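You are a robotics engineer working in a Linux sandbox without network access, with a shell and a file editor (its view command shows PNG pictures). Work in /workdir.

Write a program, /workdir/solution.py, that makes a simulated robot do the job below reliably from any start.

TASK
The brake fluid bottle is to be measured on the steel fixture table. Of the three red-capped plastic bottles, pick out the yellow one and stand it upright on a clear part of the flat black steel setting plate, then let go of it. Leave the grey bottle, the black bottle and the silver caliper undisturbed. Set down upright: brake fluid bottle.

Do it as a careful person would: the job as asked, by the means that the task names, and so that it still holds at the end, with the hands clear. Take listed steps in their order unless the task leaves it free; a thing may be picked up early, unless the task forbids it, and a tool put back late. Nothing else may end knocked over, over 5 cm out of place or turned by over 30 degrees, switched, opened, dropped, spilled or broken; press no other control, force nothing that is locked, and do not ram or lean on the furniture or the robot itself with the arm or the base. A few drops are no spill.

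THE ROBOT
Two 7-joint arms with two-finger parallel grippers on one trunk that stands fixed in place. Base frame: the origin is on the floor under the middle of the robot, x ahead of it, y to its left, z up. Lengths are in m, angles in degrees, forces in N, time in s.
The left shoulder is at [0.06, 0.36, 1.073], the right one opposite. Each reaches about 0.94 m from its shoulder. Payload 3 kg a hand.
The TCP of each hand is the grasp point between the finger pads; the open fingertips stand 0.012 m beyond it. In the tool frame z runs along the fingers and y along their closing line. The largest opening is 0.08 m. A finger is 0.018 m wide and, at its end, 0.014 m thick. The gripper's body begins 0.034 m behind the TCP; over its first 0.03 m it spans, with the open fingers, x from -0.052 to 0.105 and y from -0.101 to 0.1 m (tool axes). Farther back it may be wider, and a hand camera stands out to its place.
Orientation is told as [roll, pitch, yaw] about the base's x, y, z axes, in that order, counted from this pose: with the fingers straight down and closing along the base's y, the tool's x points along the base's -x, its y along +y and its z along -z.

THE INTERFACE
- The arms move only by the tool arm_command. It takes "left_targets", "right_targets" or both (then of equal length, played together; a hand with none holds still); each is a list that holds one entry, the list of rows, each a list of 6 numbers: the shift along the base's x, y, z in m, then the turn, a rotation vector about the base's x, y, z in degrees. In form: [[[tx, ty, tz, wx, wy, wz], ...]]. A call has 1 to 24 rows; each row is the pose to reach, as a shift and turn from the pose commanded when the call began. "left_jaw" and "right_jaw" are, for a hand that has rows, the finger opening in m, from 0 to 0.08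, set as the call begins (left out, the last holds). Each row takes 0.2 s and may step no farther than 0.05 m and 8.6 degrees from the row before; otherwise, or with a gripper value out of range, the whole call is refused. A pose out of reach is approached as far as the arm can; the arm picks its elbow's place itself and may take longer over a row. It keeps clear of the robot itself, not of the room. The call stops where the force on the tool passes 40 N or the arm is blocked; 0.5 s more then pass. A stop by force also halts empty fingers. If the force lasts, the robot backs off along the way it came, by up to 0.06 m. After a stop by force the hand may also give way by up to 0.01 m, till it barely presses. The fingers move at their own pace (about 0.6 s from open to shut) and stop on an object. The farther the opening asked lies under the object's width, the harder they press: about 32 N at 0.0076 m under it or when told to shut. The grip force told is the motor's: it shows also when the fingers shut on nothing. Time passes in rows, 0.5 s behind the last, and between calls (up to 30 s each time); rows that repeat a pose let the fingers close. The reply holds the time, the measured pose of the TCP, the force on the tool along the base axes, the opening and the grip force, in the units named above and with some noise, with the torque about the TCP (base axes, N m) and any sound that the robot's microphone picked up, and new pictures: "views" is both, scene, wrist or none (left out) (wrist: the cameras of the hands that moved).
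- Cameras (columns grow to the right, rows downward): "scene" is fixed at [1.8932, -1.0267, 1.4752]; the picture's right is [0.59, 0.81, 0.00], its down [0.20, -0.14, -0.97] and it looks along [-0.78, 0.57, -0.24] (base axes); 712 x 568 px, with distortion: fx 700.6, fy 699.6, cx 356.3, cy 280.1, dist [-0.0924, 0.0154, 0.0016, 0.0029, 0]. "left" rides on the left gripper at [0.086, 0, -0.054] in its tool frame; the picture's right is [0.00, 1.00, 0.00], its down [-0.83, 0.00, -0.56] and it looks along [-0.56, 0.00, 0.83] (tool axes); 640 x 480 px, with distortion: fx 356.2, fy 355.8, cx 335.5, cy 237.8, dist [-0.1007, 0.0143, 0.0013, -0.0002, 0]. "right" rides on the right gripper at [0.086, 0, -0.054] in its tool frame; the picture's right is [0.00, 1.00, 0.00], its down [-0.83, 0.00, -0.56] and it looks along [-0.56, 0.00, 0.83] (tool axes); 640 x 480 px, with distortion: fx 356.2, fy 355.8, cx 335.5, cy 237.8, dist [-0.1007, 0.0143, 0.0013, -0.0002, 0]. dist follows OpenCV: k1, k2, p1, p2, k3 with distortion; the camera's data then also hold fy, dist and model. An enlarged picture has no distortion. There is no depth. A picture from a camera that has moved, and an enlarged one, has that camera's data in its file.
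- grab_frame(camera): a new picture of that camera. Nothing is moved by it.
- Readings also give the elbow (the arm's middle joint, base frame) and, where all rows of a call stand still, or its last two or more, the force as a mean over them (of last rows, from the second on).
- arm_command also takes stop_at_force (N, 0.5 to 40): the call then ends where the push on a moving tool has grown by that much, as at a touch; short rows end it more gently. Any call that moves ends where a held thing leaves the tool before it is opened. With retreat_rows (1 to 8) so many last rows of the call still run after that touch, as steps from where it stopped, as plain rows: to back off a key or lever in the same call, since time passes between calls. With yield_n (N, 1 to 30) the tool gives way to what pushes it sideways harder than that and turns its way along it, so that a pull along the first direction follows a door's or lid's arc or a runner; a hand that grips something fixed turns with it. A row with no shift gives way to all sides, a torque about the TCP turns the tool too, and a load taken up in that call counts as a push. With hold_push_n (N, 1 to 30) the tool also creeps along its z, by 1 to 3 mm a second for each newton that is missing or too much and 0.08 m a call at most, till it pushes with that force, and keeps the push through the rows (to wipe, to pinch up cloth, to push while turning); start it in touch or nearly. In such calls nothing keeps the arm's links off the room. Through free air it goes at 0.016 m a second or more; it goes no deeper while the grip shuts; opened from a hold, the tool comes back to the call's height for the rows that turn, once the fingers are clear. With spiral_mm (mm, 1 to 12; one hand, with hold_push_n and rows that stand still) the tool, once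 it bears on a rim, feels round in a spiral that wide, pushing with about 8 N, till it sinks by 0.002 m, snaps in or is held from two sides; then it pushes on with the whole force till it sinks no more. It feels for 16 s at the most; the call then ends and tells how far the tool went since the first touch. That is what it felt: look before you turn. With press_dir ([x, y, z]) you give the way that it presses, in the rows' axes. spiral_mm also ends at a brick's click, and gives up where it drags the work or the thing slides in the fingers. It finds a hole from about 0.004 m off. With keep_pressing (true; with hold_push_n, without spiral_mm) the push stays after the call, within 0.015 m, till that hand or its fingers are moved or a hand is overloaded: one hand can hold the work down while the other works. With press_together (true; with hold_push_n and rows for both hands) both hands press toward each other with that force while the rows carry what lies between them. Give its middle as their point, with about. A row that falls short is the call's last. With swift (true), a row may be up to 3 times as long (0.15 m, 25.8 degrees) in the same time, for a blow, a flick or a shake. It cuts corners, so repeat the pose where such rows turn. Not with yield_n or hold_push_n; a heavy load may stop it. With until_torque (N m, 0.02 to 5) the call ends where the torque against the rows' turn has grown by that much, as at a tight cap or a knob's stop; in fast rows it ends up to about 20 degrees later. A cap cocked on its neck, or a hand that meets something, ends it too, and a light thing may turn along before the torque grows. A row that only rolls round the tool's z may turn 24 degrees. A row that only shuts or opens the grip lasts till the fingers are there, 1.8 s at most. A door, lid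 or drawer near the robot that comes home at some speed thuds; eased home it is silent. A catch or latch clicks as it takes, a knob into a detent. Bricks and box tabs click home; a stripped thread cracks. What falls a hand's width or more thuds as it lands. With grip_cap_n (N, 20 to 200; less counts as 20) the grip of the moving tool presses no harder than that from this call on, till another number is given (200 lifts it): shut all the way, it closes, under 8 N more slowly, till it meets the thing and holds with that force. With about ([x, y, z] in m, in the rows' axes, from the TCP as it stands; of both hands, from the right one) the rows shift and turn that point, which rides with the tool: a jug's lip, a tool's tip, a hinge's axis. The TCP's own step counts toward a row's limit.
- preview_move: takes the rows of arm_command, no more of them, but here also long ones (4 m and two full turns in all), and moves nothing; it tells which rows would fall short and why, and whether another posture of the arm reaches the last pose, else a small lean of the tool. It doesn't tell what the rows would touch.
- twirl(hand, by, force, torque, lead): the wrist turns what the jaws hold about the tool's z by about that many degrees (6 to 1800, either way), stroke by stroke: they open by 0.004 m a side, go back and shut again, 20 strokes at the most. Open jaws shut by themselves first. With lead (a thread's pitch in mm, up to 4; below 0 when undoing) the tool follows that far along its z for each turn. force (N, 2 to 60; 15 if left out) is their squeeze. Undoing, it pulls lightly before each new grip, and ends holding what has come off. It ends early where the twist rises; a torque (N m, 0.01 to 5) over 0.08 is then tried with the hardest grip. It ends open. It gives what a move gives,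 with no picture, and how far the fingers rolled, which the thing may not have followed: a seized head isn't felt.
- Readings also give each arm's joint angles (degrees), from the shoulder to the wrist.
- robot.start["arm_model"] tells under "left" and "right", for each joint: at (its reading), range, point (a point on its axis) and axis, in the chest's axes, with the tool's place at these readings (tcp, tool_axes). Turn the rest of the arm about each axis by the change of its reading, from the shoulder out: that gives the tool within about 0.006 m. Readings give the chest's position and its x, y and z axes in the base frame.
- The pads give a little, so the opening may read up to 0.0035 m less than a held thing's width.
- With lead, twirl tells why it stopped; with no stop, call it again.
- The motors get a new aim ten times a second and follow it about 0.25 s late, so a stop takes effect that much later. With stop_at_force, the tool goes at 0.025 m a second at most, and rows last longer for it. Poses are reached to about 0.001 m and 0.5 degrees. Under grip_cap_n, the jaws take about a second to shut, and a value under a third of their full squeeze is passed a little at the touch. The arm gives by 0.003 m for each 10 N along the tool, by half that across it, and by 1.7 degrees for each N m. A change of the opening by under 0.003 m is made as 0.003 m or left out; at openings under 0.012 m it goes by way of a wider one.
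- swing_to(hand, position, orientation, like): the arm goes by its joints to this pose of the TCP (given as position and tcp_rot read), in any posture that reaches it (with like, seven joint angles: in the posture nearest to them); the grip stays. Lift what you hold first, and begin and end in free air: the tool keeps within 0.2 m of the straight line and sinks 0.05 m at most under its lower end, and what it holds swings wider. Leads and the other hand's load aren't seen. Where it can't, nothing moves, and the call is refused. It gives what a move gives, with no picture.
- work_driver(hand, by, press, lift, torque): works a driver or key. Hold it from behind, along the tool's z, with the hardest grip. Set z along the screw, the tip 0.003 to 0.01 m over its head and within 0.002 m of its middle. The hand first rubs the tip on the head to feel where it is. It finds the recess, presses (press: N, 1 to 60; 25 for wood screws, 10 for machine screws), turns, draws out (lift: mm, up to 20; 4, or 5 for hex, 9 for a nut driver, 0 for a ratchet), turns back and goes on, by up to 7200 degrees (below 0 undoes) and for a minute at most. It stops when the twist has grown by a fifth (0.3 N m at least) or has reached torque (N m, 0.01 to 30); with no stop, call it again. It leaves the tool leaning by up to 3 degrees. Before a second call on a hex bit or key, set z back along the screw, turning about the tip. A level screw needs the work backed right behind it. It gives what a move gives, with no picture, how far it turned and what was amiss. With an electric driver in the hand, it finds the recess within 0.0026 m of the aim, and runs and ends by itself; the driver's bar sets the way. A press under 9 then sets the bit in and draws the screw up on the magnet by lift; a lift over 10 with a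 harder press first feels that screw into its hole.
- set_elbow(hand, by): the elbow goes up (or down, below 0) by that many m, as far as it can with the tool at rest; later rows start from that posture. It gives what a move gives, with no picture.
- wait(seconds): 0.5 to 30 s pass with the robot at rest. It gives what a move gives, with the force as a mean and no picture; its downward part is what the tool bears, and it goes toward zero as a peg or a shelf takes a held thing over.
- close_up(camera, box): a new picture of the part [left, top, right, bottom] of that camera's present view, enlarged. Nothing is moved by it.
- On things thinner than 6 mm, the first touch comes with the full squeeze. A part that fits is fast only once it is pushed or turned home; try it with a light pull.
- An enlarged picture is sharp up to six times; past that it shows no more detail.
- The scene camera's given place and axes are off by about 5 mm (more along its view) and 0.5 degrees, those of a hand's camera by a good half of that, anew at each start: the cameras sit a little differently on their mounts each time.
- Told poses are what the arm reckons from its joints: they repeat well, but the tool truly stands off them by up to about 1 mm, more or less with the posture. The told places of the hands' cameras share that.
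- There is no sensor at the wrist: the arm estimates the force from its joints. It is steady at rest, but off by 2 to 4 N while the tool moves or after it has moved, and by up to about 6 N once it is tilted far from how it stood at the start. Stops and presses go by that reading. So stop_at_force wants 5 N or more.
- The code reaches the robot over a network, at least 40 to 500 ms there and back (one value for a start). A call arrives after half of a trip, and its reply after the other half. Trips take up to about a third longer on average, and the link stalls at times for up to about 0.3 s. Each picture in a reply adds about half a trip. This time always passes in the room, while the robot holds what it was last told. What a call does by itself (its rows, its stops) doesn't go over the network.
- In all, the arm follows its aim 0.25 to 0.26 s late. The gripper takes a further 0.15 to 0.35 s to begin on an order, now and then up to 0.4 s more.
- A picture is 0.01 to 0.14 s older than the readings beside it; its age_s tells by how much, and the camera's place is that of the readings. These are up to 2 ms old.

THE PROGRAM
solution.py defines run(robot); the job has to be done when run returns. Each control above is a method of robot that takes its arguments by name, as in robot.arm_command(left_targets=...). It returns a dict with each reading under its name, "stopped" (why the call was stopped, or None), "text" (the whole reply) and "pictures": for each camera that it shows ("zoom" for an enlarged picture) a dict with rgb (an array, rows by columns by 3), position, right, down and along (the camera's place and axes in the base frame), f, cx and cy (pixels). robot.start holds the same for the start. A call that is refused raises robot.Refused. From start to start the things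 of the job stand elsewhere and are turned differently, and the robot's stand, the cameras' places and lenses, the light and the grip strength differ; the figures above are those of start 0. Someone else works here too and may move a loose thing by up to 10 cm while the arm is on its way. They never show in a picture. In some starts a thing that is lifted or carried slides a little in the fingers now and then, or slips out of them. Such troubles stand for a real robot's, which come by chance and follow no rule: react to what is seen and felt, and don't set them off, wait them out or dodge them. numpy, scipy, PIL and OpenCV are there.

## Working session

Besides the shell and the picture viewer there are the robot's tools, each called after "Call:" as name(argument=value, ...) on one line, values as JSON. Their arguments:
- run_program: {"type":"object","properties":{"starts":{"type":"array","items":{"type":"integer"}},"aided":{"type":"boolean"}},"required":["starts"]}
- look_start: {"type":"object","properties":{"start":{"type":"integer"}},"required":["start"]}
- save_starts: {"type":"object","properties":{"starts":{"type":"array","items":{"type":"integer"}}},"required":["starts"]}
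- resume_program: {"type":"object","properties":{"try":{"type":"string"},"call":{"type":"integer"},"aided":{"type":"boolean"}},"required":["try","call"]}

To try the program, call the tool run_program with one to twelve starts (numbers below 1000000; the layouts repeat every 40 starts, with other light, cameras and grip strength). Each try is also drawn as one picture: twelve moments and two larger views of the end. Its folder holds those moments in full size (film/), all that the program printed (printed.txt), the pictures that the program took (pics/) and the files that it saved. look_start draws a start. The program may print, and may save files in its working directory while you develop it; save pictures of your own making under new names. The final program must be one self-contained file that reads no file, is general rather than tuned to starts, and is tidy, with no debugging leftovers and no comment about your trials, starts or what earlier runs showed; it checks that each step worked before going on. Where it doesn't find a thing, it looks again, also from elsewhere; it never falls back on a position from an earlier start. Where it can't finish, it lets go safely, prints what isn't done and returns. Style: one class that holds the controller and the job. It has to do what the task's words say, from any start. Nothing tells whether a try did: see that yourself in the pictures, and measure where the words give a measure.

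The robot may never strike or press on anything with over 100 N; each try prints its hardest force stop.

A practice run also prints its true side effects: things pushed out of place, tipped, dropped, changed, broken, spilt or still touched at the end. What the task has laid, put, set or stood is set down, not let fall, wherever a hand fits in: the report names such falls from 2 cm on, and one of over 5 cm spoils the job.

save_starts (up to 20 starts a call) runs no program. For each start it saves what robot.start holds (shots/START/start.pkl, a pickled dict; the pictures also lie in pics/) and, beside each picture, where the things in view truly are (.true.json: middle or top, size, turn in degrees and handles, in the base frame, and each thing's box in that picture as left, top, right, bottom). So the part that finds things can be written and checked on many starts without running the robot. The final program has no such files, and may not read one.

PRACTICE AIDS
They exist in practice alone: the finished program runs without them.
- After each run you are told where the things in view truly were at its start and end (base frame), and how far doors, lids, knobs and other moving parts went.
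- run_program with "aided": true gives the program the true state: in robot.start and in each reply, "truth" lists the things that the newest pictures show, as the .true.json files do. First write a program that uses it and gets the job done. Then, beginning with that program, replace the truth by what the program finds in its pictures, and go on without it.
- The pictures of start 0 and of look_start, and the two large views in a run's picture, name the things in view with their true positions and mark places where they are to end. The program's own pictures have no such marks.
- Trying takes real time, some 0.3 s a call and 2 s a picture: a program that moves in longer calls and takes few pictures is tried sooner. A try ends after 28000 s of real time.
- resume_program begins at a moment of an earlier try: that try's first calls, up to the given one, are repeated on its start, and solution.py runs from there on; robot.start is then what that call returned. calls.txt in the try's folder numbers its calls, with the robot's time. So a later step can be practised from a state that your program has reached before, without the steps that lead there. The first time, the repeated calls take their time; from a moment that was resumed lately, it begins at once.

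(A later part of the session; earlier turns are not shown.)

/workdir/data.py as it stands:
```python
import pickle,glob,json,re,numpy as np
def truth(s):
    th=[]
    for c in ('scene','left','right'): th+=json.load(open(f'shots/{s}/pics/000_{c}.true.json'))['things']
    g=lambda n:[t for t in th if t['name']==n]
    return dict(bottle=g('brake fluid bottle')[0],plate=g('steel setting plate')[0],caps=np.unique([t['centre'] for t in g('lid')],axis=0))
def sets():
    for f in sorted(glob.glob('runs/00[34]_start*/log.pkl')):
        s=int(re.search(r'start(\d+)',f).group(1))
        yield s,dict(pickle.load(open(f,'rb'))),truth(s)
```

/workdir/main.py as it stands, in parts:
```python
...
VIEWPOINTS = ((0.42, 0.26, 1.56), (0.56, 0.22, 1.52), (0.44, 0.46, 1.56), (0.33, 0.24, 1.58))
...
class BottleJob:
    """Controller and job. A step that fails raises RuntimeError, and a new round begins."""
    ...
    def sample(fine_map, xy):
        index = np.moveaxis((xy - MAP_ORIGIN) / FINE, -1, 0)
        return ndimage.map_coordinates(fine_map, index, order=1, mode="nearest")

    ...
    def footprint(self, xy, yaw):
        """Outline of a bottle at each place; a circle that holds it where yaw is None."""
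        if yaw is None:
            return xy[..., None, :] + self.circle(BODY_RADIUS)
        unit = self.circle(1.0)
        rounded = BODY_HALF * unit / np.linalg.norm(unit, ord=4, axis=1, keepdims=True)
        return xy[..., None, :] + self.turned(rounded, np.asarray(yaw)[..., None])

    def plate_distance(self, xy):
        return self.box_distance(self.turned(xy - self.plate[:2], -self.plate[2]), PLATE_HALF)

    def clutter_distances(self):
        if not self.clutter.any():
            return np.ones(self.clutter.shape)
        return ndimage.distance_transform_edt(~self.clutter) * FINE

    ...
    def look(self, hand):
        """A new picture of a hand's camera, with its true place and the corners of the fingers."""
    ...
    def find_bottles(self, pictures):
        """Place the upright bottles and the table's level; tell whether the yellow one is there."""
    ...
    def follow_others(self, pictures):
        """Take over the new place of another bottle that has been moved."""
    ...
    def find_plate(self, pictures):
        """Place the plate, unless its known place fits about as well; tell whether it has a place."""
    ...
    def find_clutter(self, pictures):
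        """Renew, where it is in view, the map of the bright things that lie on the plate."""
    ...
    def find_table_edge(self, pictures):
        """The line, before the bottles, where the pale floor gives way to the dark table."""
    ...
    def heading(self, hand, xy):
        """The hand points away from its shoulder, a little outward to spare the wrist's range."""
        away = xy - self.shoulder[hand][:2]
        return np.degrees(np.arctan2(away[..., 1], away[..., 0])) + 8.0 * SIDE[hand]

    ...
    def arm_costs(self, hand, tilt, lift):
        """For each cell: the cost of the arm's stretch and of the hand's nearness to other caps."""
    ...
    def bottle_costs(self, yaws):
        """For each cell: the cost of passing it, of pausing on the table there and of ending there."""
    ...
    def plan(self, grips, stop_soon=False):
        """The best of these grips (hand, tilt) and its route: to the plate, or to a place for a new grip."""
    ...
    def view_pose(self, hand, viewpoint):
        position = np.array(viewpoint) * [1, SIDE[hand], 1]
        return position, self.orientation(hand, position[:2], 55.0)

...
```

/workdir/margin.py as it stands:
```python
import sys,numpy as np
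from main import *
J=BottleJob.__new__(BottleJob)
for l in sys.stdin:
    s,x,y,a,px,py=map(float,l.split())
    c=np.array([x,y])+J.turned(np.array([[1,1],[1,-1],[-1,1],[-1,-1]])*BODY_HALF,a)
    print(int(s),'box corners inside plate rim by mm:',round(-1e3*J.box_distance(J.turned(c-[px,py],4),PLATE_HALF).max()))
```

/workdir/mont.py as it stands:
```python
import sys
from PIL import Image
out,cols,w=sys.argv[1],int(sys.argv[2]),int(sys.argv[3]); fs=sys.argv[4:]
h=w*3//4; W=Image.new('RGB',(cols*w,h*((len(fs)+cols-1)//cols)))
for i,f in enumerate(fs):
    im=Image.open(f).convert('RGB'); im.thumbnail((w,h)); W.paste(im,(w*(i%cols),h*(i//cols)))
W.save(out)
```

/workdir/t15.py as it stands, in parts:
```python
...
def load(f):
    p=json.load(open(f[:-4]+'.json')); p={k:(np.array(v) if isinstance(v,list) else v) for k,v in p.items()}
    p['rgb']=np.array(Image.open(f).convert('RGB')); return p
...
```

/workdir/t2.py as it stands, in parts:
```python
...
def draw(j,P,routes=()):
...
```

```bash
cd /workdir && cat main.py | sed -n 451,870p
```

```text
            step = ndimage.correlate1d(profile, [1.0] * 6 + [-1.0] * 6)
            step = step[:int((caps @ normal).min() / FINE)]
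            candidates.append((step.max(), angle, np.argmax(step) * FINE))
        _, angle, offset = max(candidates)
        self.table_edge = (self.turned(np.array([1.0, 0.0]), angle), offset)

    # -------------------------------------------------------------------- routes

    def heading(self, hand, xy):
        """The hand points away from its shoulder, a little outward to spare the wrist's range."""
        away = xy - self.shoulder[hand][:2]
        return np.degrees(np.arctan2(away[..., 1], away[..., 0])) + 8.0 * SIDE[hand]

    def orientation(self, hand, xy, tilt, spin=180.0):
        """Fingers down and outward by tilt; spun half round, the camera is on the upper side."""
        angles = [self.heading(hand, np.asarray(xy)), -tilt, -spin * SIDE[hand]]
        return Rotation.from_euler("ZYZ", angles, degrees=True) * FINGERS_DOWN

    def in_tool_frame(self, hand, tilt, points, lift):
        """Points as the tool sees them while it holds the bottle over each cell."""
        offset = points - self.at_height(self.cells, self.table_z + CAP_LEVEL + lift)[:, None]
        offset[..., :2] = self.turned(offset, -self.heading(hand, self.cells)[:, None])
        axes = Rotation.from_euler("YZ", [-tilt, 180.0], degrees=True) * FINGERS_DOWN
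        return offset @ axes.as_matrix()

    def arm_shapes(self, hand, tilt, lift):
        """For each cell: the arm's stretch and, with the elbow up, the bend of its wrist."""
        shoulder = self.in_tool_frame(hand, tilt, self.shoulder[hand][None], lift)[:, 0]
        aside, behind = np.hypot(*shoulder[:, :2].T) - WRIST_ASIDE, -shoulder[:, 2] - WRIST_BEHIND
        stretch = np.hypot(aside, behind)
        cosine = (FOREARM ** 2 + stretch ** 2 - UPPER_ARM ** 2) / (2 * FOREARM * stretch)
        return stretch, np.degrees(np.arctan2(aside, behind) - np.arccos(np.minimum(cosine, 1))) - FOREARM_SLANT

    def arm_costs(self, hand, tilt, lift):
        """For each cell: the cost of the arm's stretch and of the hand's nearness to other caps."""
        stretch, _ = self.arm_shapes(hand, tilt, 0.03)
        _, bend = self.arm_shapes(hand, tilt, 0.0)
        cost = (np.maximum(stretch - STRETCH_EASY, 0) / 0.02) ** 2 + (tilt / 60) ** 4
        for other in self.others:
            rim = other + self.at_height(self.circle(CAP_RADIUS, 8), CAP_HEIGHT / 2 + 0.003)
            local = self.in_tool_frame(hand, tilt, rim, lift)
            gap = np.min([self.box_distance(local - middle, half).min(axis=1) - rounding
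                          for middle, half, rounding in HAND_PARTS], axis=0)
            cost += 30 * np.exp(-gap / 0.005)
        return np.where((STRETCH_MIN < stretch) & (stretch < STRETCH_MAX) & (bend > WRIST_BEND_MIN), cost, np.inf)

    def rim_costs(self, hand):
        """For each cell: the cost of being at a rim off which a slipping bottle tips out between the fingers."""
        ahead = self.turned(np.array([COARSE, 0.0]), self.heading(hand, self.cells))
        slope = (self.plate_distance(self.cells + ahead) - self.plate_distance(self.cells - ahead)) / (2 * COARSE)
        return 6 * slope ** 2 * (np.abs(self.plate_distance(self.cells) - 0.015) < 0.03)

    def bottle_costs(self, yaws):
        """For each cell: the cost of passing it, of pausing on the table there and of ending there."""
        outline = self.footprint(self.cells, yaws)
        gap = self.sample(self.clutter_distances(), outline).min(axis=1)
        for other in self.others:
            gap = np.minimum(gap, np.linalg.norm(outline - other[:2], axis=2).min(axis=1) - BODY_RADIUS)
            gap[np.linalg.norm(self.cells - other[:2], axis=1) < BODY_RADIUS] = -BODY_RADIUS
        normal, offset = self.table_edge
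        overhang = np.clip(0.07 + offset - self.cells @ normal, 0, 0.1)
        from_plate = self.plate_distance(outline)
        over_rim = (from_plate.min(axis=1) < 0.005) & (self.plate_distance(self.cells) > -0.025)
        passing = 1 + 60 * np.exp(-gap / 0.01) + (overhang / 0.018) ** 2 + 3 * over_rim
        on_table = np.min([gap, from_plate.min(axis=1), (outline @ normal).min(axis=1) - offset], axis=0)
        on_plate = np.minimum(gap, -from_plate.max(axis=1))
        pausing = np.where(on_table > 0.012, 3 * np.exp(-on_table / 0.012), np.inf)
        ending = np.where(on_plate > 0.008, 10 * np.exp(-on_plate / 0.015), np.inf)
        return passing, pausing, ending

    def spread(self, passing, initial):
        """Least cost of a way to each cell from cells with an initial cost, and the cells before."""
        a, b = self.links
        count = len(self.cells)
        weight = (passing[a] + passing[b]) / 2 * np.linalg.norm(self.cells[a] - self.cells[b], axis=1)
        weight = np.concatenate([weight, initial + 1e-9])
        a, b = np.concatenate([a, np.full(count, count)]), np.concatenate([b, np.arange(count)])
        usable = np.isfinite(weight)
        graph = sparse.csr_matrix((weight[usable], (a[usable], b[usable])), shape=(count + 1,) * 2)
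        cost, before = dijkstra(graph, directed=False, indices=count, return_predecessors=True)
        return cost[:count], before[:count]

    def onward_costs(self, standing, moving):
        """For each cell: the least cost of taking the bottle from there to the plate with new grips."""
        passing, pausing, ending = self.bottle_costs(None)
        if not np.isfinite(ending).any():
            ending = np.min([self.bottle_costs(yaw)[2] for yaw in (0.0, 45.0, 90.0, 135.0)], axis=0)
        if not np.isfinite(ending).any():
            raise RuntimeError("the plate has no clear part that is large enough")
        onward = np.full(len(self.cells), np.inf)
        for _ in range(MAX_RELAYS):
            goal = np.minimum(ending - ending.min(), pausing + RELAY_COST + onward)
            onward = np.min([self.spread(passing + moving[grip], goal + standing[grip])[0] + standing[grip]
                             for grip in standing], axis=0)
        return onward

    def plan(self, grips, stop_soon=False):
        """The best of these grips (hand, tilt) and its route: to the plate, or to a place for a new grip."""
        standing = {(hand, tilt): 0.1 * self.arm_costs(hand, tilt, 0.0) for hand in SIDE for tilt in TILTS}
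        moving = {grip: self.arm_costs(*grip, CARRY_LIFT) + self.rim_costs(grip[0]) for grip in standing}
        onward = self.onward_costs(standing, moving)
        away = np.linalg.norm(self.cells - self.cap[:2], axis=1)
        starting = np.where(away < 0.015, 500 * away, np.inf)  # the nearest cell that is within reach
        best_cost, best = np.inf, None
        for hand, tilt in grips:
            turn = self.heading(hand, self.cells) - self.heading(hand, self.cap[:2])
            passing, pausing, ending = self.bottle_costs(self.yaw + turn)
            cost, before = self.spread(passing + moving[hand, tilt], starting + standing[hand, tilt])
            if np.isfinite(ending).any():
                ending -= ending.min()
            pausing = 0.1 * pausing if stop_soon else pausing + RELAY_COST + onward
            cost += np.minimum(ending, pausing) + standing[hand, tilt]
            if cost.min() < best_cost:
                best_cost, best = cost.min(), (hand, tilt, self.trace(before, np.argmin(cost)))
        if best is None:
            raise RuntimeError("no arm has a way from the bottle to the plate")
        return best

    def trace(self, before, cell):
        """The smoothed route from the bottle to this cell."""
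        chain = [cell]
        while before[chain[-1]] < len(self.cells):
            chain.append(before[chain[-1]])
        route = np.vstack([self.cap[:2], self.cells[chain[-2::-1]]])
        padded = np.pad(route, ((6, 6), (0, 0)), mode="edge")
        return ndimage.gaussian_filter1d(padded, 1.5, axis=0, mode="nearest")

    # -------------------------------------------------------------------- motion

    def pose(self, hand):
        turn = Rotation.from_euler("xyz", self.readings[f"{hand}_tcp_rot"], degrees=True)
        return np.array(self.readings[f"{hand}_position"]), turn * FINGERS_DOWN

    def move(self, routes, step=0.04, **options):
        """Take hands through lists of poses (of equal length), easing in and out; tell why it stopped."""
        routes = {hand: [self.commanded[hand]] + poses for hand, poses in routes.items()}
        lengths = np.max([[max(np.linalg.norm(q - p) / step, np.degrees((s * r.inv()).magnitude()) / 8, 1e-6)
                           for (p, r), (q, s) in zip(poses, poses[1:])] for poses in routes.values()], axis=0)
        marks = np.concatenate([[0.0], np.cumsum(lengths)])
        count = int(np.ceil(marks[-1])) + 2
        speed = np.minimum(3, np.minimum(np.arange(count) + 1, count - np.arange(count)))
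        progress = np.interp(np.cumsum(speed) / speed.sum() * marks[-1], marks, np.arange(len(marks)))
        for part in np.array_split(progress, -(-count // 24)):
            stopped = self.command({hand: [self.between(poses, at) for at in part]
                                    for hand, poses in routes.items()}, **options)
            if stopped:
                return stopped
        return None

    @staticmethod
    def between(poses, at):
        index = min(int(at), len(poses) - 2)
        (p, r), (q, s), share = poses[index], poses[index + 1], at - index
        return p + share * (q - p), Rotation.from_rotvec(share * (s * r.inv()).as_rotvec()) * r

    def command(self, poses, **options):
        """One call with these poses as its rows; tell why it stopped or fell short, if it did."""
        for hand, rows in poses.items():
            position, rotation = self.commanded[hand]
            options[f"{hand}_targets"] = [[
                np.concatenate([p - position, (r * rotation.inv()).as_rotvec(degrees=True)]).tolist()
                for p, r in rows]]
        self.readings.update(self.robot.arm_command(**options))
        stopped = self.readings["stopped"]
        for hand, rows in poses.items():
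            if not stopped and np.linalg.norm(self.pose(hand)[0] - rows[-1][0]) > 0.008:
                stopped = f"the {hand} hand fell short"
        for hand, rows in poses.items():
            self.commanded[hand] = self.pose(hand) if stopped else rows[-1]
        return stopped

    def go(self, routes, **options):
        """A move that has to arrive."""
        stopped = self.move(routes, **options)
        if stopped:
            raise RuntimeError(stopped)

    def shifted(self, hand, shift):
        position, rotation = self.commanded[hand]
        return {hand: [(position + shift, rotation)]}

    def set_jaw(self, hand, opening):
        self.command({hand: [self.commanded[hand]] * 5}, **{f"{hand}_jaw": opening})
        return self.readings[f"{hand}_finger_gap"]

    def rest(self):
        self.readings.update(self.robot.wait(seconds=0.5))

    def load(self, hand):
        """The downward force on the tool at rest."""
        self.rest()
        return -self.readings[f"{hand}_ft_force"][2]

    def view_pose(self, hand, viewpoint):
        position = np.array(viewpoint) * [1, SIDE[hand], 1]
        return position, self.orientation(hand, position[:2], 55.0)

    @staticmethod
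    def drawn_back(position, rotation, rise):
        """The pose that much higher and, by the hand's tilt, a little nearer to the robot."""
        return position + rise * (UP - 0.4 * rotation.apply(UP) * [1, 1, 0]), rotation

    def unfold(self, hand, position, rotation):
        """Swing an arm to this pose if its wrist has folded over and it has risen clear of the bottles."""
        if self.readings[f"{hand}_joint angles"][5] < 0 and self.pose(hand)[0][2] > position[2] - 0.3:
            angles = (rotation * FINGERS_DOWN.inv()).as_euler("xyz", degrees=True)
            self.readings.update(self.robot.swing_to(
                hand=hand, position=position.tolist(), orientation=angles.tolist(), like=VIEW_POSTURE))
            self.commanded[hand] = self.pose(hand)

    def raise_hands(self, viewpoint):
        """Rise clear of the bottles and turn the cameras onto the table."""
        routes = {}
        for hand in SIDE:
            position, rotation = self.commanded[hand]
            goal = self.view_pose(hand, viewpoint)
            clear = self.drawn_back(position, rotation, np.clip(goal[0][2] - position[2], 0, 0.07))
            halfway = self.between([clear, goal], 0.5)
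            if self.readings[f"{hand}_joint angles"][6] > -90:
                halfway = halfway[0], self.orientation(hand, halfway[0][:2], 25.0, spin=90.0)
            routes[hand] = [clear, halfway, goal]
        stopped = self.move(routes)
        if stopped:
            for hand in SIDE:
                self.unfold(hand, *routes[hand][-1])
            raise RuntimeError(stopped)

    # ------------------------------------------------------------------- the job

    def survey(self):
        """Find all things afresh, from more viewpoints where the first does not show them."""
        pictures = []
        for viewpoint in VIEWPOINTS:
            self.raise_hands(viewpoint)
            pictures += [self.look(hand) for hand in SIDE]
            self.plate = None
            if not self.find_bottles(pictures):
                missing = "no upright yellow bottle is to be seen"
            elif len(self.others) < 2 and viewpoint != VIEWPOINTS[-1]:
                missing = "another bottle is not to be seen"
            elif not self.find_plate(pictures):
                missing = "the setting plate is not to be seen"
            else:
                self.find_bottles(pictures)  # more exactly, now that the plate is known
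                self.find_clutter(pictures)
                self.find_table_edge(pictures)
                return
        raise RuntimeError(missing)

    def stands_on_plate(self):
        outline = self.footprint(self.cap[:2], self.yaw)
        return (self.plate_distance(outline).max() < 0
                and self.sample(self.clutter_distances(), outline).min() > 0.003
                and abs(self.cap[2] - CAP_LEVEL - PLATE_HEIGHT - self.table_z) < 0.025)

    def cap_near(self, picture, place, within):
        """The cap that is expected at this place; shade or glare may spoil half of its outline."""
        caps = [cap for cap, _ in self.caps_in(picture, agreement=0.5) if np.linalg.norm(cap - place) < within]
        return min(caps, key=lambda cap: np.linalg.norm(cap - place), default=None)

    def pick(self, hand, tilt):
        """Come down on the cap, looking again at each height, then grip it and lift the bottle."""
        for height, options in ((HOVER, {}), (0.035, {"step": 0.012}), (0.0, {"step": 0.005, "stop_at_force": 9})):
            rotation = self.orientation(hand, self.cap[:2], tilt)
            self.go({hand: [self.drawn_back(self.cap - 0.003 * UP, rotation, height)]}, **options)
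            picture = self.look(hand)
            cap = self.cap_near(picture, self.cap, 0.03 if height == HOVER else 0.008)
            if cap is None:
                raise RuntimeError("the bottle is no longer where it was seen")
            self.cap = cap
            if height == HOVER:
                self.yaw = self.find_yaw([picture])
                self.rest()
                self.commanded[hand] = self.pose(hand)
        if abs(self.set_jaw(hand, 0.0) - 2 * CAP_RADIUS) > 0.005:
            raise RuntimeError("the fingers did not shut on the cap")
        position = self.pose(hand)[0]
        self.holder, self.tilt, self.slide = hand, tilt, 0.0
        self.grip_z = position[2] - PLATE_HEIGHT * (self.plate_distance(position[:2]) < 0)
        self.grip_yaw = self.yaw - self.heading(hand, position[:2])
        cap = self.cap_near(self.look(hand), position, 0.015)
        if cap is None:
            raise RuntimeError("the cap is not between the fingers")
        self.grip_depth = cap[2] - position[2]
        lifted = self.carry_pose(self.commanded[hand][0][:2])
        self.trail = [[self.commanded[hand], lifted]]
        self.go({hand: [lifted]}, step=0.006)

    def gap_to_plate(self, xy):
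        """From the plate to the foot of the bottle, were it held over this place."""
        return self.plate_distance(self.footprint(xy, self.grip_yaw + self.heading(self.holder, xy))).min()

    def over_rim(self, xy):
        return self.gap_to_plate(xy) < 0 and self.plate_distance(xy) > -0.02

    def carry_pose(self, xy):
        """The pose that holds the bottle just over the table, or over the plate when near it."""
        step_up = np.interp(self.gap_to_plate(xy), [0.02, 0.045], [PLATE_HEIGHT, 0.0])
        z = self.grip_z + self.slide + CARRY_LIFT + step_up
        return np.append(xy, z), self.orientation(self.holder, xy, self.tilt)

    def holds(self):
        return abs(self.readings[f"{self.holder}_finger_gap"] - 2 * CAP_RADIUS) < 0.012

    def check_grip(self, pictures):
        """See where the bottle is and how far it has slid in the fingers."""
        position = self.pose(self.holder)[0]
        cap = self.cap_near(pictures[self.holder], position, 0.04)
        if cap is None or not self.holds():
            raise RuntimeError("the bottle has slipped from the fingers")
        slide = self.grip_depth - (cap[2] - position[2])
        if slide > SLIDE_LIMIT >= self.slide:
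            print("The bottle has slid in the fingers; it is set down at the next safe place.")
        self.cap, self.slide = cap, slide
        self.yaw = self.grip_yaw + self.heading(self.holder, position[:2])

    def check_carry(self):
        """Right the bottle if it has slid down and drags, and see whether anything has been moved."""
        came_from = self.cap
        for _ in range(3):
            self.rest()
            pictures = {hand: self.look(hand) for hand in SIDE}
            self.check_grip(pictures)
            lag = self.find_lag(pictures.values(), came_from)
            if self.slide < SLIDE_LIMIT or np.linalg.norm(lag) < LEAN_LIMIT:
                break
            self.go(self.shifted(self.holder, lag), step=0.006)
        self.cap[:2] = self.commanded[self.holder][0][:2]
        self.follow_others(pictures.values())
        self.find_plate(pictures.values())
        self.find_clutter([pictures[self.holder]])

    def carry(self):
        """Carry the bottle in stages to where it is to be set down."""
        for _ in range(MAX_STAGES):
            self.check_carry()
            slid = self.slide > SLIDE_LIMIT
            hand, _, route = self.plan([(self.holder, self.tilt)], stop_soon=slid)
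            if np.linalg.norm(route - route[0], axis=1).max() < 0.015:
                return
            if slid:
                self.go({hand: [self.carry_pose(route[0])]}, step=0.006)
            self.advance(route)
        raise RuntimeError("the bottle makes no headway")

    def advance(self, route):
        """Go one stage along the route, without halting over the plate's rim; stop if the load changes."""
        hand = self.holder
        along = np.cumsum(np.linalg.norm(np.diff(route, axis=0), axis=1))
        stage = along[-1] / np.ceil(along[-1] / STAGE_LENGTH)
        poses = [self.commanded[hand]]
        for xy, distance in zip(route[1:], along):
            poses.append(self.carry_pose(xy))
            if distance >= stage and not self.over_rim(xy):
                break
        self.move({hand: poses}, step=0.012, stop_at_force=5)
        reached = np.argmin([np.linalg.norm(position - self.pose(hand)[0]) for position, _ in poses])
        self.trail.append(poses[:reached + 1])

    def set_down(self):
        """Lower the bottle; tell whether what is under it has taken its weight."""
        hand = self.holder
        hanging = self.load(hand)
        for _ in range(4):
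            depth = self.commanded[hand][0][2] - (self.grip_z - 0.006)
            self.move(self.shifted(hand, -depth * UP), step=0.0025, stop_at_force=6)
            touch = self.pose(hand)[0][2]
            self.move(self.shifted(hand, -0.003 * UP))
            relief = hanging - self.load(hand)
            if not self.holds() or relief > 5 or touch - self.pose(hand)[0][2] < 0.001:
                return True
        return False

    def let_go(self):
        """Set down what is held, here or else farther back along its way, and open the fingers."""
        while self.trail and self.holds():
            if not self.over_rim(self.pose(self.holder)[0][:2]) and self.set_down():
                break
            self.go({self.holder: self.trail.pop()[::-1]}, step=0.006)
        self.holder, self.trail = None, []
        for hand in SIDE:
            if self.readings[f"{hand}_finger_gap"] < OPEN - 0.005 and self.set_jaw(hand, OPEN) < OPEN - 0.005:
                raise RuntimeError(f"the {hand} fingers did not open")

    def run(self):
        trouble, setbacks = "the rounds are used up", 0
        for rounds_left in range(MAX_ROUNDS, -1, -1):
            try:
                self.let_go()
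                self.survey()
                if self.stands_on_plate():
                    print("Done: the brake fluid bottle stands upright on a clear part of the plate.")
                    return
                if rounds_left:
                    hand, tilt, _ = self.plan([(hand, tilt) for hand in SIDE for tilt in TILTS])
                    self.pick(hand, tilt)
                    setbacks = 0
                    self.carry()
            except (RuntimeError, self.robot.Refused) as error:
                trouble, setbacks = str(error), setbacks + 1
                if setbacks > MAX_SETBACKS:
                    break
                print(f"Starting over: {trouble}")
        try:
            self.let_go()
            self.raise_hands(VIEWPOINTS[0])
        except (RuntimeError, self.robot.Refused) as error:
            print(f"The hands are not clear: {error}")
        print(f"Not done: the brake fluid bottle is not known to stand on the plate ({trouble}).")


def run(robot):
    BottleJob(robot).run()
```

```bash
cd /workdir && echo "199 0.761 -0.301 155 0.717 -0.388" | python margin.py; python mont.py m.png 5 380 $(for d in runs/02[45]_*; do ls $d/pics/*_right.png | tail -1; done); cat runs/025_start199/calls.txt | cut -c1-150 | tail -50
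```

```text
199 box corners inside plate rim by mm: 17
21 33.8 s grab_frame
22 41.8 s arm_command
23 42.8 s wait
24 42.9 s grab_frame
25 42.9 s grab_frame
26 50.2 s arm_command
27 51.3 s wait
28 51.3 s grab_frame
29 51.4 s grab_frame
30 54.6 s wait
31 57.3 s arm_command
32 58.4 s arm_command
33 59.5 s wait
34 62.8 s arm_command
35 67.2 s arm_command
36 67.2 s grab_frame
37 67.3 s grab_frame
38 74.2 s arm_command
39 74.2 s grab_frame
40 75.4 s wait
41 76.9 s arm_command
42 77.0 s grab_frame
43 79.6 s arm_command
44 79.6 s grab_frame
45 82.0 s arm_command
46 82.1 s grab_frame
47 84.5 s arm_command
48 85.5 s wait
49 85.6 s grab_frame
50 85.7 s grab_frame
51 92.8 s arm_command
52 93.8 s wait
53 93.9 s grab_frame
54 94.0 s grab_frame
55 103.3 s arm_command
56 104.4 s wait
57 104.4 s grab_frame
58 104.5 s grab_frame
59 109.6 s arm_command
60 110.6 s wait
61 110.7 s grab_frame
62 110.8 s grab_frame
63 114.0 s wait
64 116.7 s arm_command
65 117.8 s arm_command
66 118.9 s wait
67 122.4 s arm_command
68 126.4 s arm_command
69 126.4 s grab_frame
70 126.5 s grab_frame
```

View /workdir/runs/025_start199/film.png

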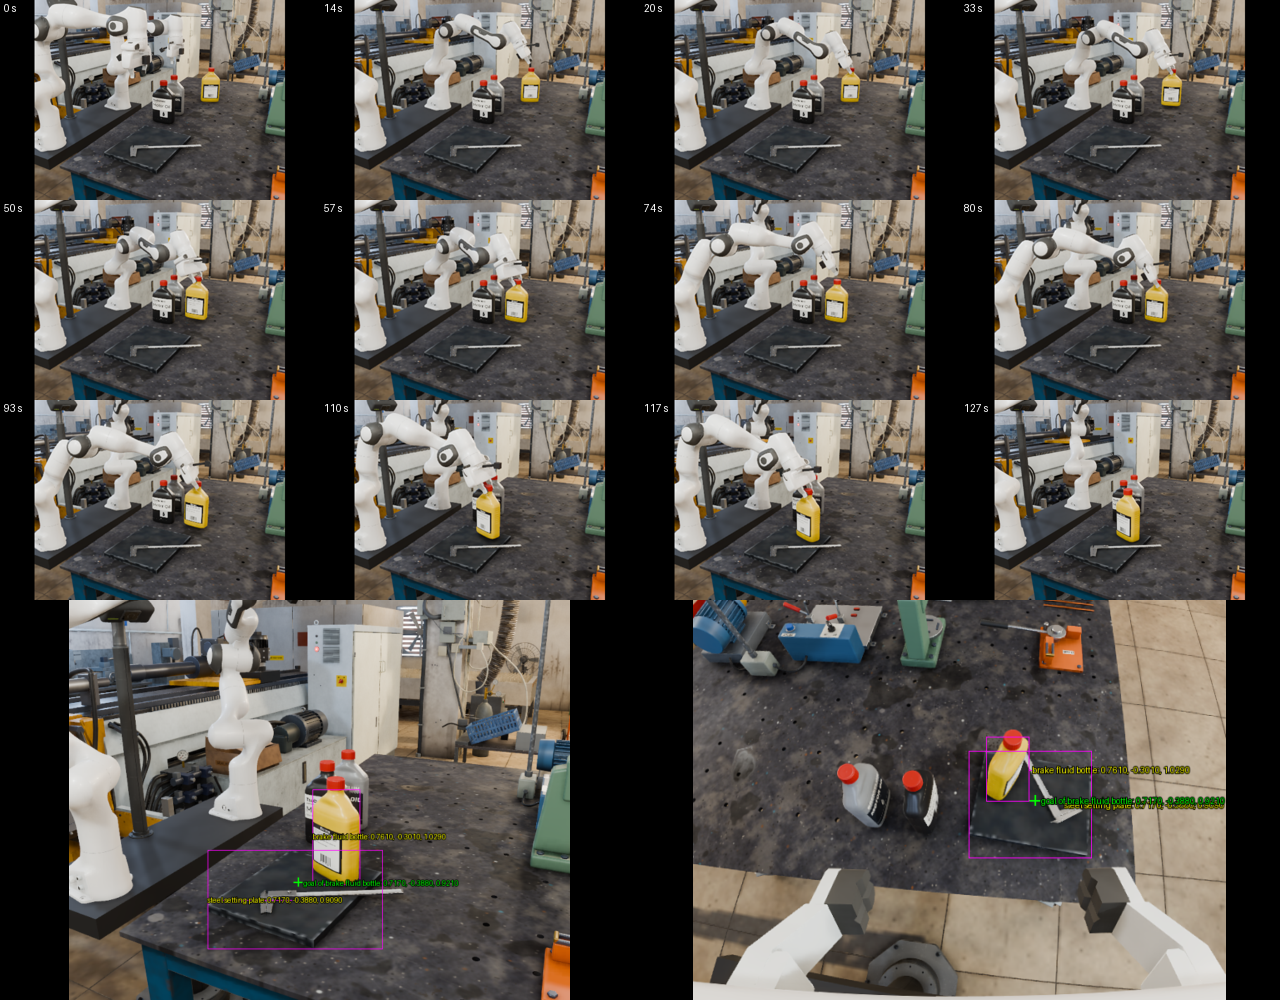

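View /workdir/m.png

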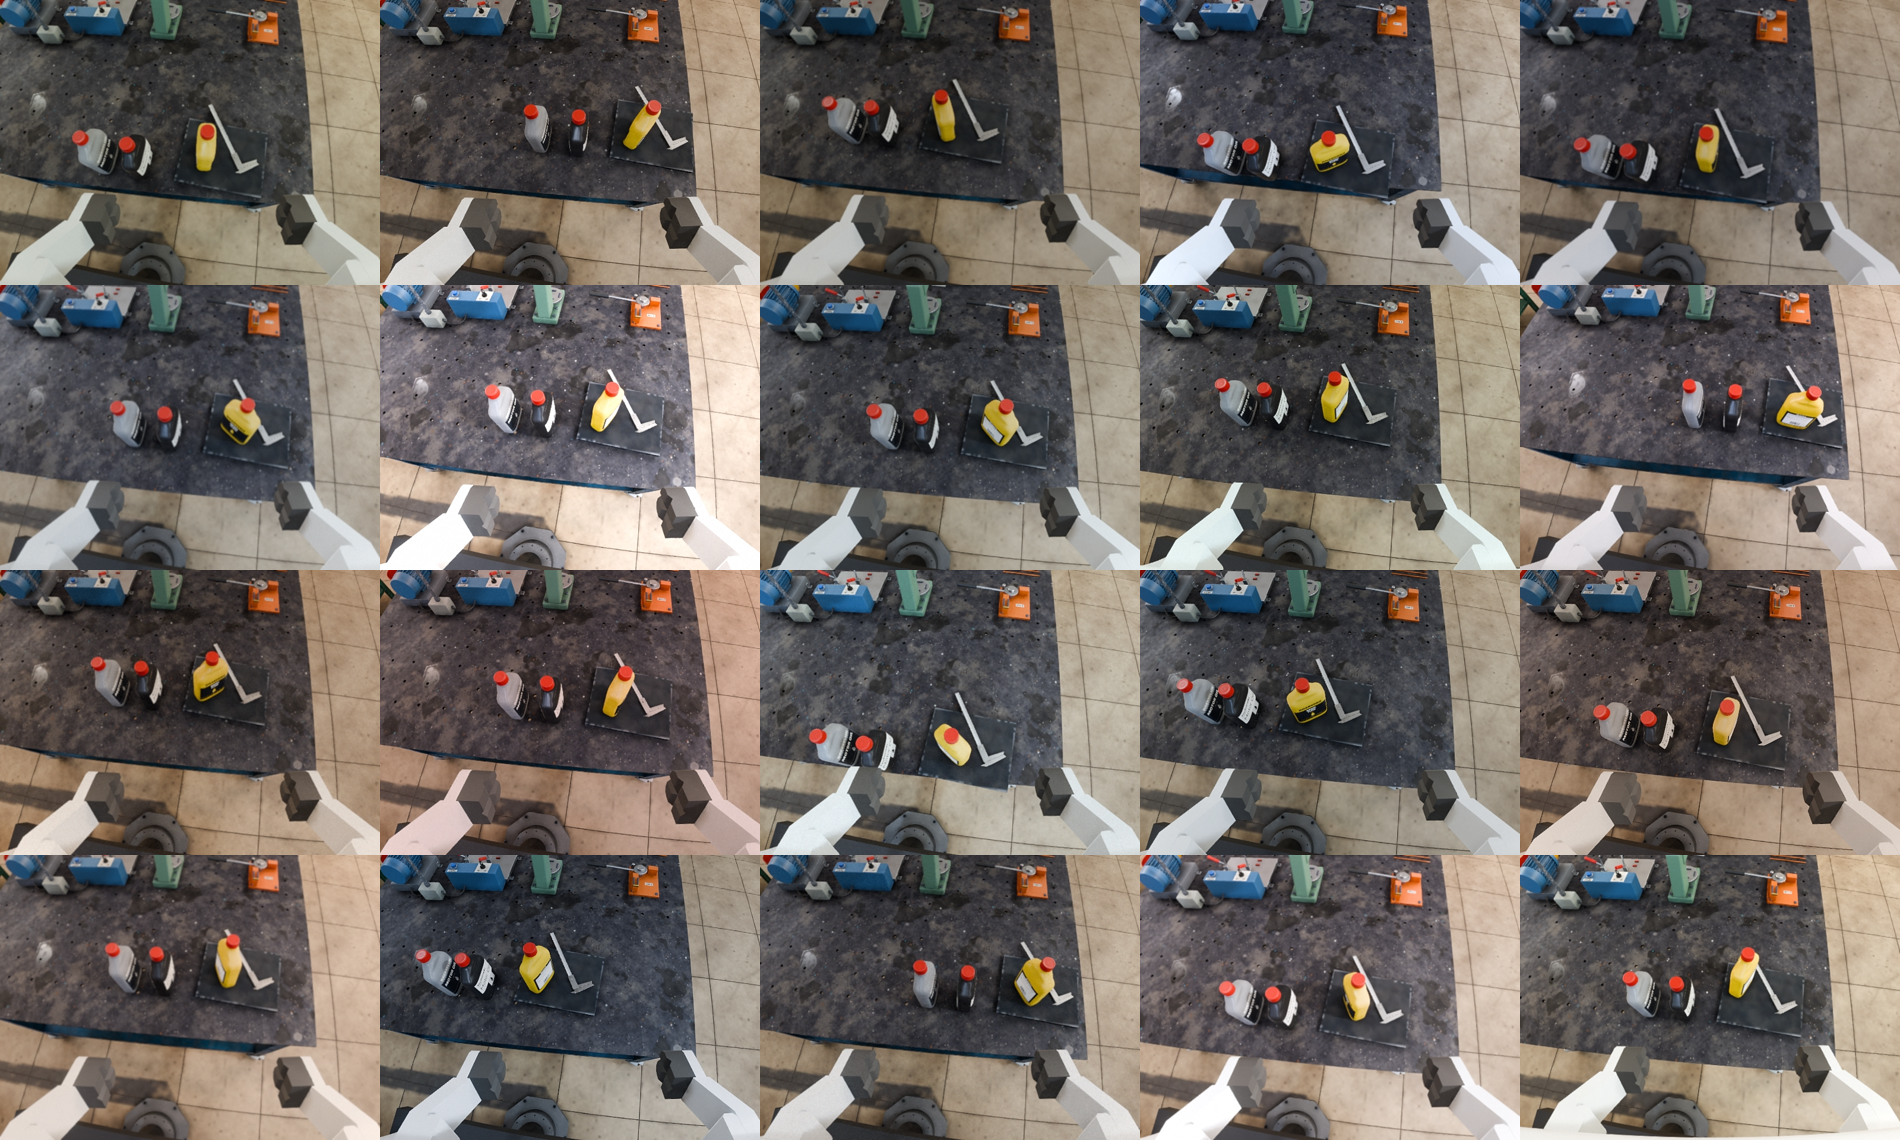

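```bash
cd /workdir && cat t23.py; cat t15.py | head -30; sed -n 1,40p t2.py; python mont.py m.png 3 620 runs/025_start199/pics/{046,062,067,072,077,087}_right.png
```

```text
import pickle,glob,re,numpy as np,cv2,sys
import main as M, main_v14 as O
from data import truth
from t15 import load
from multiprocessing import Pool
class Rb: pass
V={'as is':(1,1,1),'bright':(1.6,1.6,1.6),'dark':(.55,.55,.55),'warm':(1.12,1,.86),'cold':(.88,1,1.14)}
def alter(p,g):
    x=(p['rgb']/255.)**2.2; x=np.arctanh(np.minimum(x,.995))*g
    return dict(p,rgb=(np.tanh(x)**(1/2.2)*255).round().astype(np.uint8))
def one(d):
    n=int(re.findall(r'start(\d+)',d)[0]); s=n%40; T=truth(s); out={}
    fs=[f for f in sorted(glob.glob(d+'/pics/*t.png')) if '/000_' not in f][:2]
    for name,g in V.items():
      for X in (O,M):
        r=Rb(); r.start=pickle.load(open(f'shots/{s}/start.pkl','rb')); j=X.BottleJob(r)
        j.pose=lambda h:j.view_pose(h,X.VIEWPOINTS[0]); r.grab_frame=lambda camera:{'pictures':{camera:alter(load([f for f in fs if camera in f][0]),g)}}
        if X is O: P=[j.look(h) for h in X.SIDE]
        if not j.find_bottles(P): e='nobottle'
        elif len(j.others)!=2: e=f'others{len(j.others)}'
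        elif not j.find_plate(P): e='noplate'
        else:
            j.find_clutter(P); a=np.linalg.norm(j.cap[:2]-T['bottle']['centre'][:2]); b=np.linalg.norm(j.plate[:2]-T['plate']['centre'][:2]); c=j.clutter.sum()
            e=f'WRONG{a:.3f},{b:.3f},{c}' if a>.015 or b>.02 or not 600<c<1800 else ''
        out[name,X.__name__]=e and f'{n}:{e}'
    return out
if __name__=='__main__':
    R=Pool(2).map(one,sorted(glob.glob('runs/02[0-3]_*')))
    for k in R[0]: print(k,[r[k] for r in R if r[k]])
import json,sys,numpy as np,cv2
from PIL import Image
import main
from main import *
def load(f):
    p=json.load(open(f[:-4]+'.json')); p={k:(np.array(v) if isinstance(v,list) else v) for k,v in p.items()}
    p['rgb']=np.array(Image.open(f).convert('RGB')); return p
if __name__=='__main__':
    J=BottleJob.__new__(BottleJob); orig=J.fit_cap; outl=[]
    ls=main.least_squares
    def ls2(f,g,**k):
        r=ls(f,g,**k); print('   guess',g.round(4),'fit',r.x.round(4),'inl',np.mean(np.abs(r.fun)<0.0018).round(2),'d',np.linalg.norm(r.x-g).round(4)); return r
    main.least_squares=ls2
    def fc(p,o): outl.append(o); return orig(p,o)
    J.fit_cap=fc
    for n,f in enumerate(sys.argv[1:]):
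        p=load(f); outl.clear(); print(f,[(c.round(4),round(y,2)) for c,y in J.caps_in(p)])
        im=p['rgb'].copy(); red=J.colour_mask(p,*RED)
        im[(red-cv2.erode(red,np.ones((3,3))))>0]=(0,255,255)
        for o in outl: im[o[:,1],o[:,0]]=(0,255,0)
        Image.fromarray(im[240:480,130:530]).resize((800,480),0).save(f'/tmp/s{n:02d}.png')
import numpy as np,pickle,time,cv2,sys
from data import *
import main as M
class Rb: pass
def job(s):
    r=Rb(); r.start=pickle.load(open(f'shots/{s}/start.pkl','rb')); return M.BottleJob(r),r
def pics(j,r,o):
    j.readings.update(o); r.grab_frame=lambda camera:o
    return [j.look(h) for h in M.SIDE if h in o['pictures']]
def draw(j,P,routes=()):
    col,vis=j.top_view(P,j.table_z+0.018); im=np.clip((np.exp(col)-12)*1.5*(0.4+0.6*vis[...,None]),0,255).astype(np.uint8).copy()
    im[j.clutter]=(255,0,255)
    px=lambda xy:((np.array(xy)-M.MAP_ORIGIN)/M.FINE)[...,::-1].round().astype(np.int32)
    cv2.polylines(im,[px(j.plate[:2]+j.turned(np.array([[1,1],[1,-1],[-1,-1],[-1,1]])*M.PLATE_HALF,j.plate[2]))],True,(0,255,0))
    cv2.polylines(im,[px(j.footprint(j.cap[:2],j.yaw))],True,(255,255,0))
    for o in j.others: cv2.polylines(im,[px(j.footprint(o[:2],None))],True,(255,0,0))
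    n,d=j.table_edge; t=np.array([-n[1],n[0]]); cv2.polylines(im,[px([n*d+t,n*d-t])],False,(0,255,255))
    for h,rt in routes: cv2.polylines(im,[px(rt)],False,(255,255,255) if h=='left' else (80,160,255),2)
    return im[:,50:520]
if __name__=='__main__':
  np.set_printoptions(precision=1,suppress=True,linewidth=200); ims=[]
  for s,L,T in sets():
    j,r=job(s); P=pics(j,r,L['survey']); t=time.time()
    ok=j.find_bottles(P); 
    ys=[round(float(y),2) for p in P for c,y in j.caps_in(p)]; zs=np.array([c[2]-1.115 for p in P for c,y in j.caps_in(p)])*1e3
    if not ok: print(s,'FAIL',ys,zs); continue
    ok2=j.find_plate(P); j.find_clutter(P); st=j.find_table_edge(P); t1=time.time()-t
    tc=np.r_[T['bottle']['centre'][:2],1.115]; dy=lambda y:(y-T['bottle']['yaw']+90)%180-90
    print(s,'z',zs,'y',ys,'tab %.1f'%((j.table_z-.9)*1e3),'cap',(j.cap-tc)*1e3,'yaw',dy(j.yaw),len(j.others),'plate',(j.plate[:2]-T['plate']['centre'][:2])*1e3,'%.1f sc %.2f'%(j.plate[2],j.plate_score(j.plate_evidence(P),j.plate)),'edge %d'%st)
    im=None; routes=[]; c0,y0=j.cap.copy(),j.yaw; t=time.time(); txt=''
    for k in range(3):
        h,tl,rt=j.plan([(h,t_) for h in M.SIDE for t_ in M.TILTS]); routes.append((h,rt)); txt+=f' {h}{tl:.0f}'
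        j.yaw+=j.heading(h,rt[-1])-j.heading(h,rt[0]); j.cap=np.r_[rt[-1],j.cap[2]]
        if j.stands_on_plate(): break
    fp=j.footprint(j.cap[:2],j.yaw); txt+=' margins %.0f %.0f'%(-1e3*j.plate_distance(fp).max(),1e3*j.sample(j.clutter_distances(),fp).min())
    j.cap,j.yaw=c0,y0; ims.append(draw(j,P[1],routes)); txt+=' t %.1f %.1f'%(t1,time.time()-t)
    for tag in('pre','at','shut'):
        if tag in L:
            p=pics(j,r,L[tag])[0]; c=j.cap_near(p,tc,0.03); txt+=f' {tag} {None if c is None else (c-tc)*1e3}'
            if tag=='pre': j.cap=c; txt+=f' {dy(j.find_yaw([p]))}'
```

View /workdir/m.png

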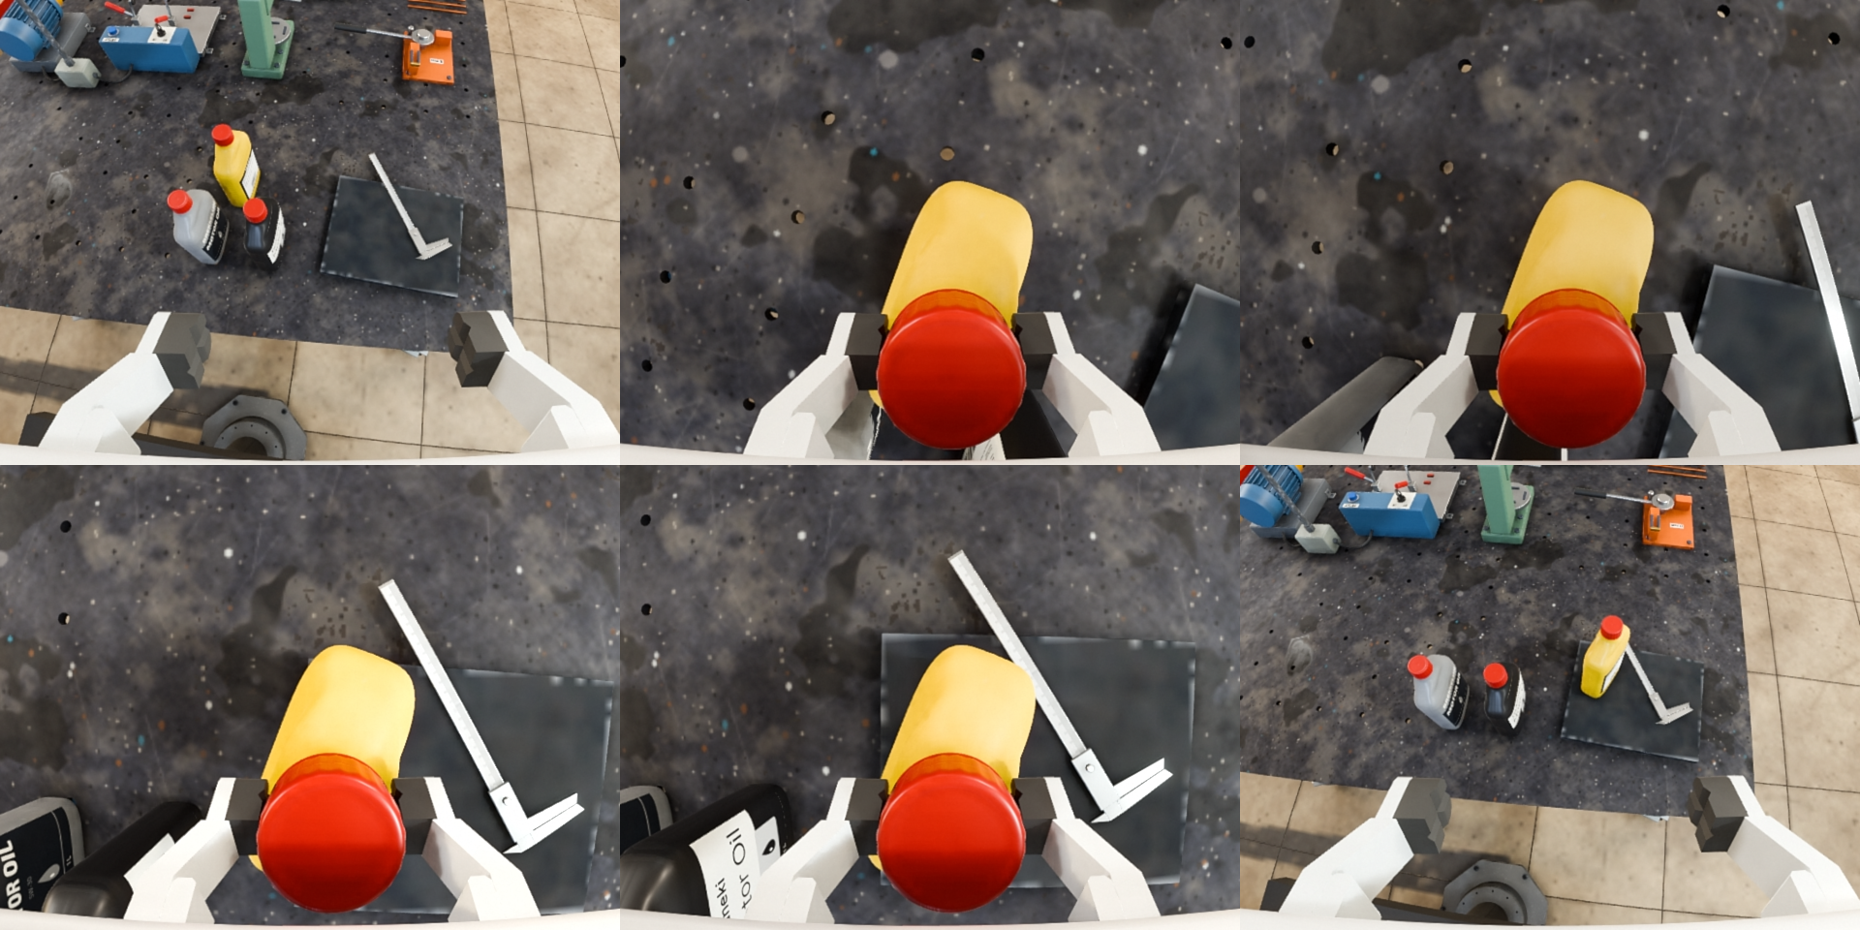

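```bash
cd /workdir && cat > t24.py <<'E'
import pickle,numpy as np,main as M
from t15 import load
from t2 import draw
from data import truth
from PIL import Image
class Rb: pass
d='runs/025_start199/pics/'; fs={'left':d+'045_left.png','right':d+'046_right.png'}
r=Rb(); r.start=pickle.load(open('shots/39/start.pkl','rb')); j=M.BottleJob(r)
j.pose=lambda h:j.view_pose(h,M.VIEWPOINTS[0]); r.grab_frame=lambda camera:{'pictures':{camera:load(fs[camera])}}
P=[j.look(h) for h in M.SIDE]
j.find_bottles(P); j.find_plate(P); j.find_bottles(P); j.find_clutter(P); j.find_table_edge(P)
print(j.cap,j.yaw,j.others,j.plate); T=truth(39); print({k:(v['centre'],v.get('yaw'),v.get('size')) for k,v in T.items()})
h,t,rt=j.plan([(h,t) for h in M.SIDE for t in M.TILTS]); print(h,t,rt[-1])
turn=j.heading(h,j.cells)-j.heading(h,j.cap[:2]); pa,pu,en=j.bottle_costs(j.yaw+turn); ac=j.arm_costs(h,t,M.CARRY_LIFT)
for x in np.arange(.68,.78,.01):
    i=np.argmin(np.linalg.norm(j.cells-[x,-.31],axis=1)); fp=j.footprint(j.cells[i],j.yaw+turn[i])
    print(round(x,2),'end %.2f arm %.2f pass %.2f'%(en[i]-en.min(),ac[i],pa[i]),'rim %.0f clutter %.0f'%(-1e3*j.plate_distance(fp).max(),1e3*j.sample(j.clutter_distances(),fp).min()))
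fp=j.footprint(np.array([.761,-.301]),155.); print('final gap',j.sample(j.clutter_distances(),fp).min(),-j.plate_distance(fp).max())
Image.fromarray(draw(j,P[1],[(h,rt)])).resize((1410,900)).save('m.png')
E
python t24.py
```

```text
[ 0.8010719  -0.0072835   1.11428207] 177.0 [array([0.65045826, 0.03606054, 1.1153508 ]), array([ 0.65143236, -0.10383097,  1.11385864])] [ 0.71497076 -0.38316442 -3.5618647 ]Traceback (most recent call last):
  File "/workdir/t24.py", line 12, in <module>
    print(j.cap,j.yaw,j.others,j.plate); T=truth(39); print({k:(v['centre'],v.get('yaw'),v.get('size')) for k,v in T.items()})
                                                                ~^^^^^^^^^^
IndexError: only integers, slices (`:`), ellipsis (`...`), numpy.newaxis (`None`) and integer or boolean arrays are valid indices
```

View /workdir/m.png

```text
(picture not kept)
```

```bash
cd /workdir && sed -i 's/; T=truth(39).*$//' t24.py && cat >> t24.py <<'E'
# carry looks
for l,rr in (('061','062'),('066','067'),('071','072'),('076','077')):
    fs={'left':d+l+'_left.png','right':d+rr+'_right.png'}
    p=load(fs['right'])
    from scipy.spatial.transform import Rotation as R
    z=-0.56*p['down']+0.83*p['along']; y=p['right']; x=np.cross(y,z); rot=R.from_matrix(np.c_[x,y,z]); pos=p['position']-rot.apply([.086,0,-.054])
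    j.pose=lambda h,pos=pos,rot=rot:(pos,rot) if h=='right' else j.view_pose(h,M.VIEWPOINTS[0])
    j.holder='right'; j.readings['right_finger_gap']=.037
    y0=j.yaw-j.heading('right',j.cap[:2]); j.cap=pos+[0,0,.003]; j.yaw=y0+j.heading('right',pos[:2])
    Q={h:j.look(h) for h in M.SIDE}
    j.follow_others(Q.values()); j.find_plate(Q.values()); j.find_clutter([Q['right']])
    h_,t_,rt=j.plan([('right',t)]); print(rr,pos.round(3),j.plate.round(3),j.clutter.sum(),rt[-1].round(3),np.round(j.others,3).tolist())
    Image.fromarray(draw(j,Q['right'],[(h_,rt)])).save(f'/tmp/c{rr}.png')
E
python t24.py; cp m.png /tmp/c000.png; python mont.py m.png 2 900 /tmp/c0{00,67,72,77}.png
```

```text
[ 0.8010719  -0.0072835   1.11428207] 177.0 [array([0.65045826, 0.03606054, 1.1153508 ]), array([ 0.65143236, -0.10383097,  1.11385864])] [ 0.71497076 -0.38316442 -3.5618647 ]
right 32.0 [ 0.7  -0.31]
0.68 end 1.14 arm 0.08 pass 1.18 rim 26 clutter 58
0.69 end 0.31 arm 0.08 pass 1.30 rim 36 clutter 53
0.7 end 0.00 arm 0.08 pass 1.51 rim 43 clutter 48
0.71 end 0.03 arm 0.08 pass 1.80 rim 42 clutter 43
0.72 end 0.19 arm 0.08 pass 2.25 rim 42 clutter 39
0.73 end 0.52 arm 0.08 pass 3.15 rim 41 clutter 33
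0.74 end 0.94 arm 0.08 pass 4.51 rim 40 clutter 28
0.75 end 1.47 arm 0.08 pass 6.54 rim 36 clutter 24
0.76 end 2.39 arm 0.08 pass 10.67 rim 26 clutter 18
0.77 end 3.49 arm 0.08 pass 16.53 rim 16 clutter 14
final gap 0.025350774515780133 0.025166777952821823
062 [ 0.799 -0.01   1.125] [ 0.715 -0.383 -3.562] 1193 [ 0.76 -0.3 ] [[0.65, 0.036, 1.115], [0.651, -0.104, 1.114]]
067 [ 0.829 -0.11   1.125] [ 0.715 -0.383 -3.562] 996 [ 0.76 -0.3 ] [[0.65, 0.036, 1.115], [0.651, -0.104, 1.114]]
072 [ 0.787 -0.259  1.144] [ 0.715 -0.383 -3.562] 882 [ 0.76 -0.3 ] [[0.65, 0.036, 1.115], [0.651, -0.104, 1.114]]
077 [ 0.76  -0.3    1.144] [ 0.715 -0.383 -3.562] 859 [ 0.76 -0.3 ] [[0.65, 0.036, 1.115], [0.651, -0.104, 1.114]]
```

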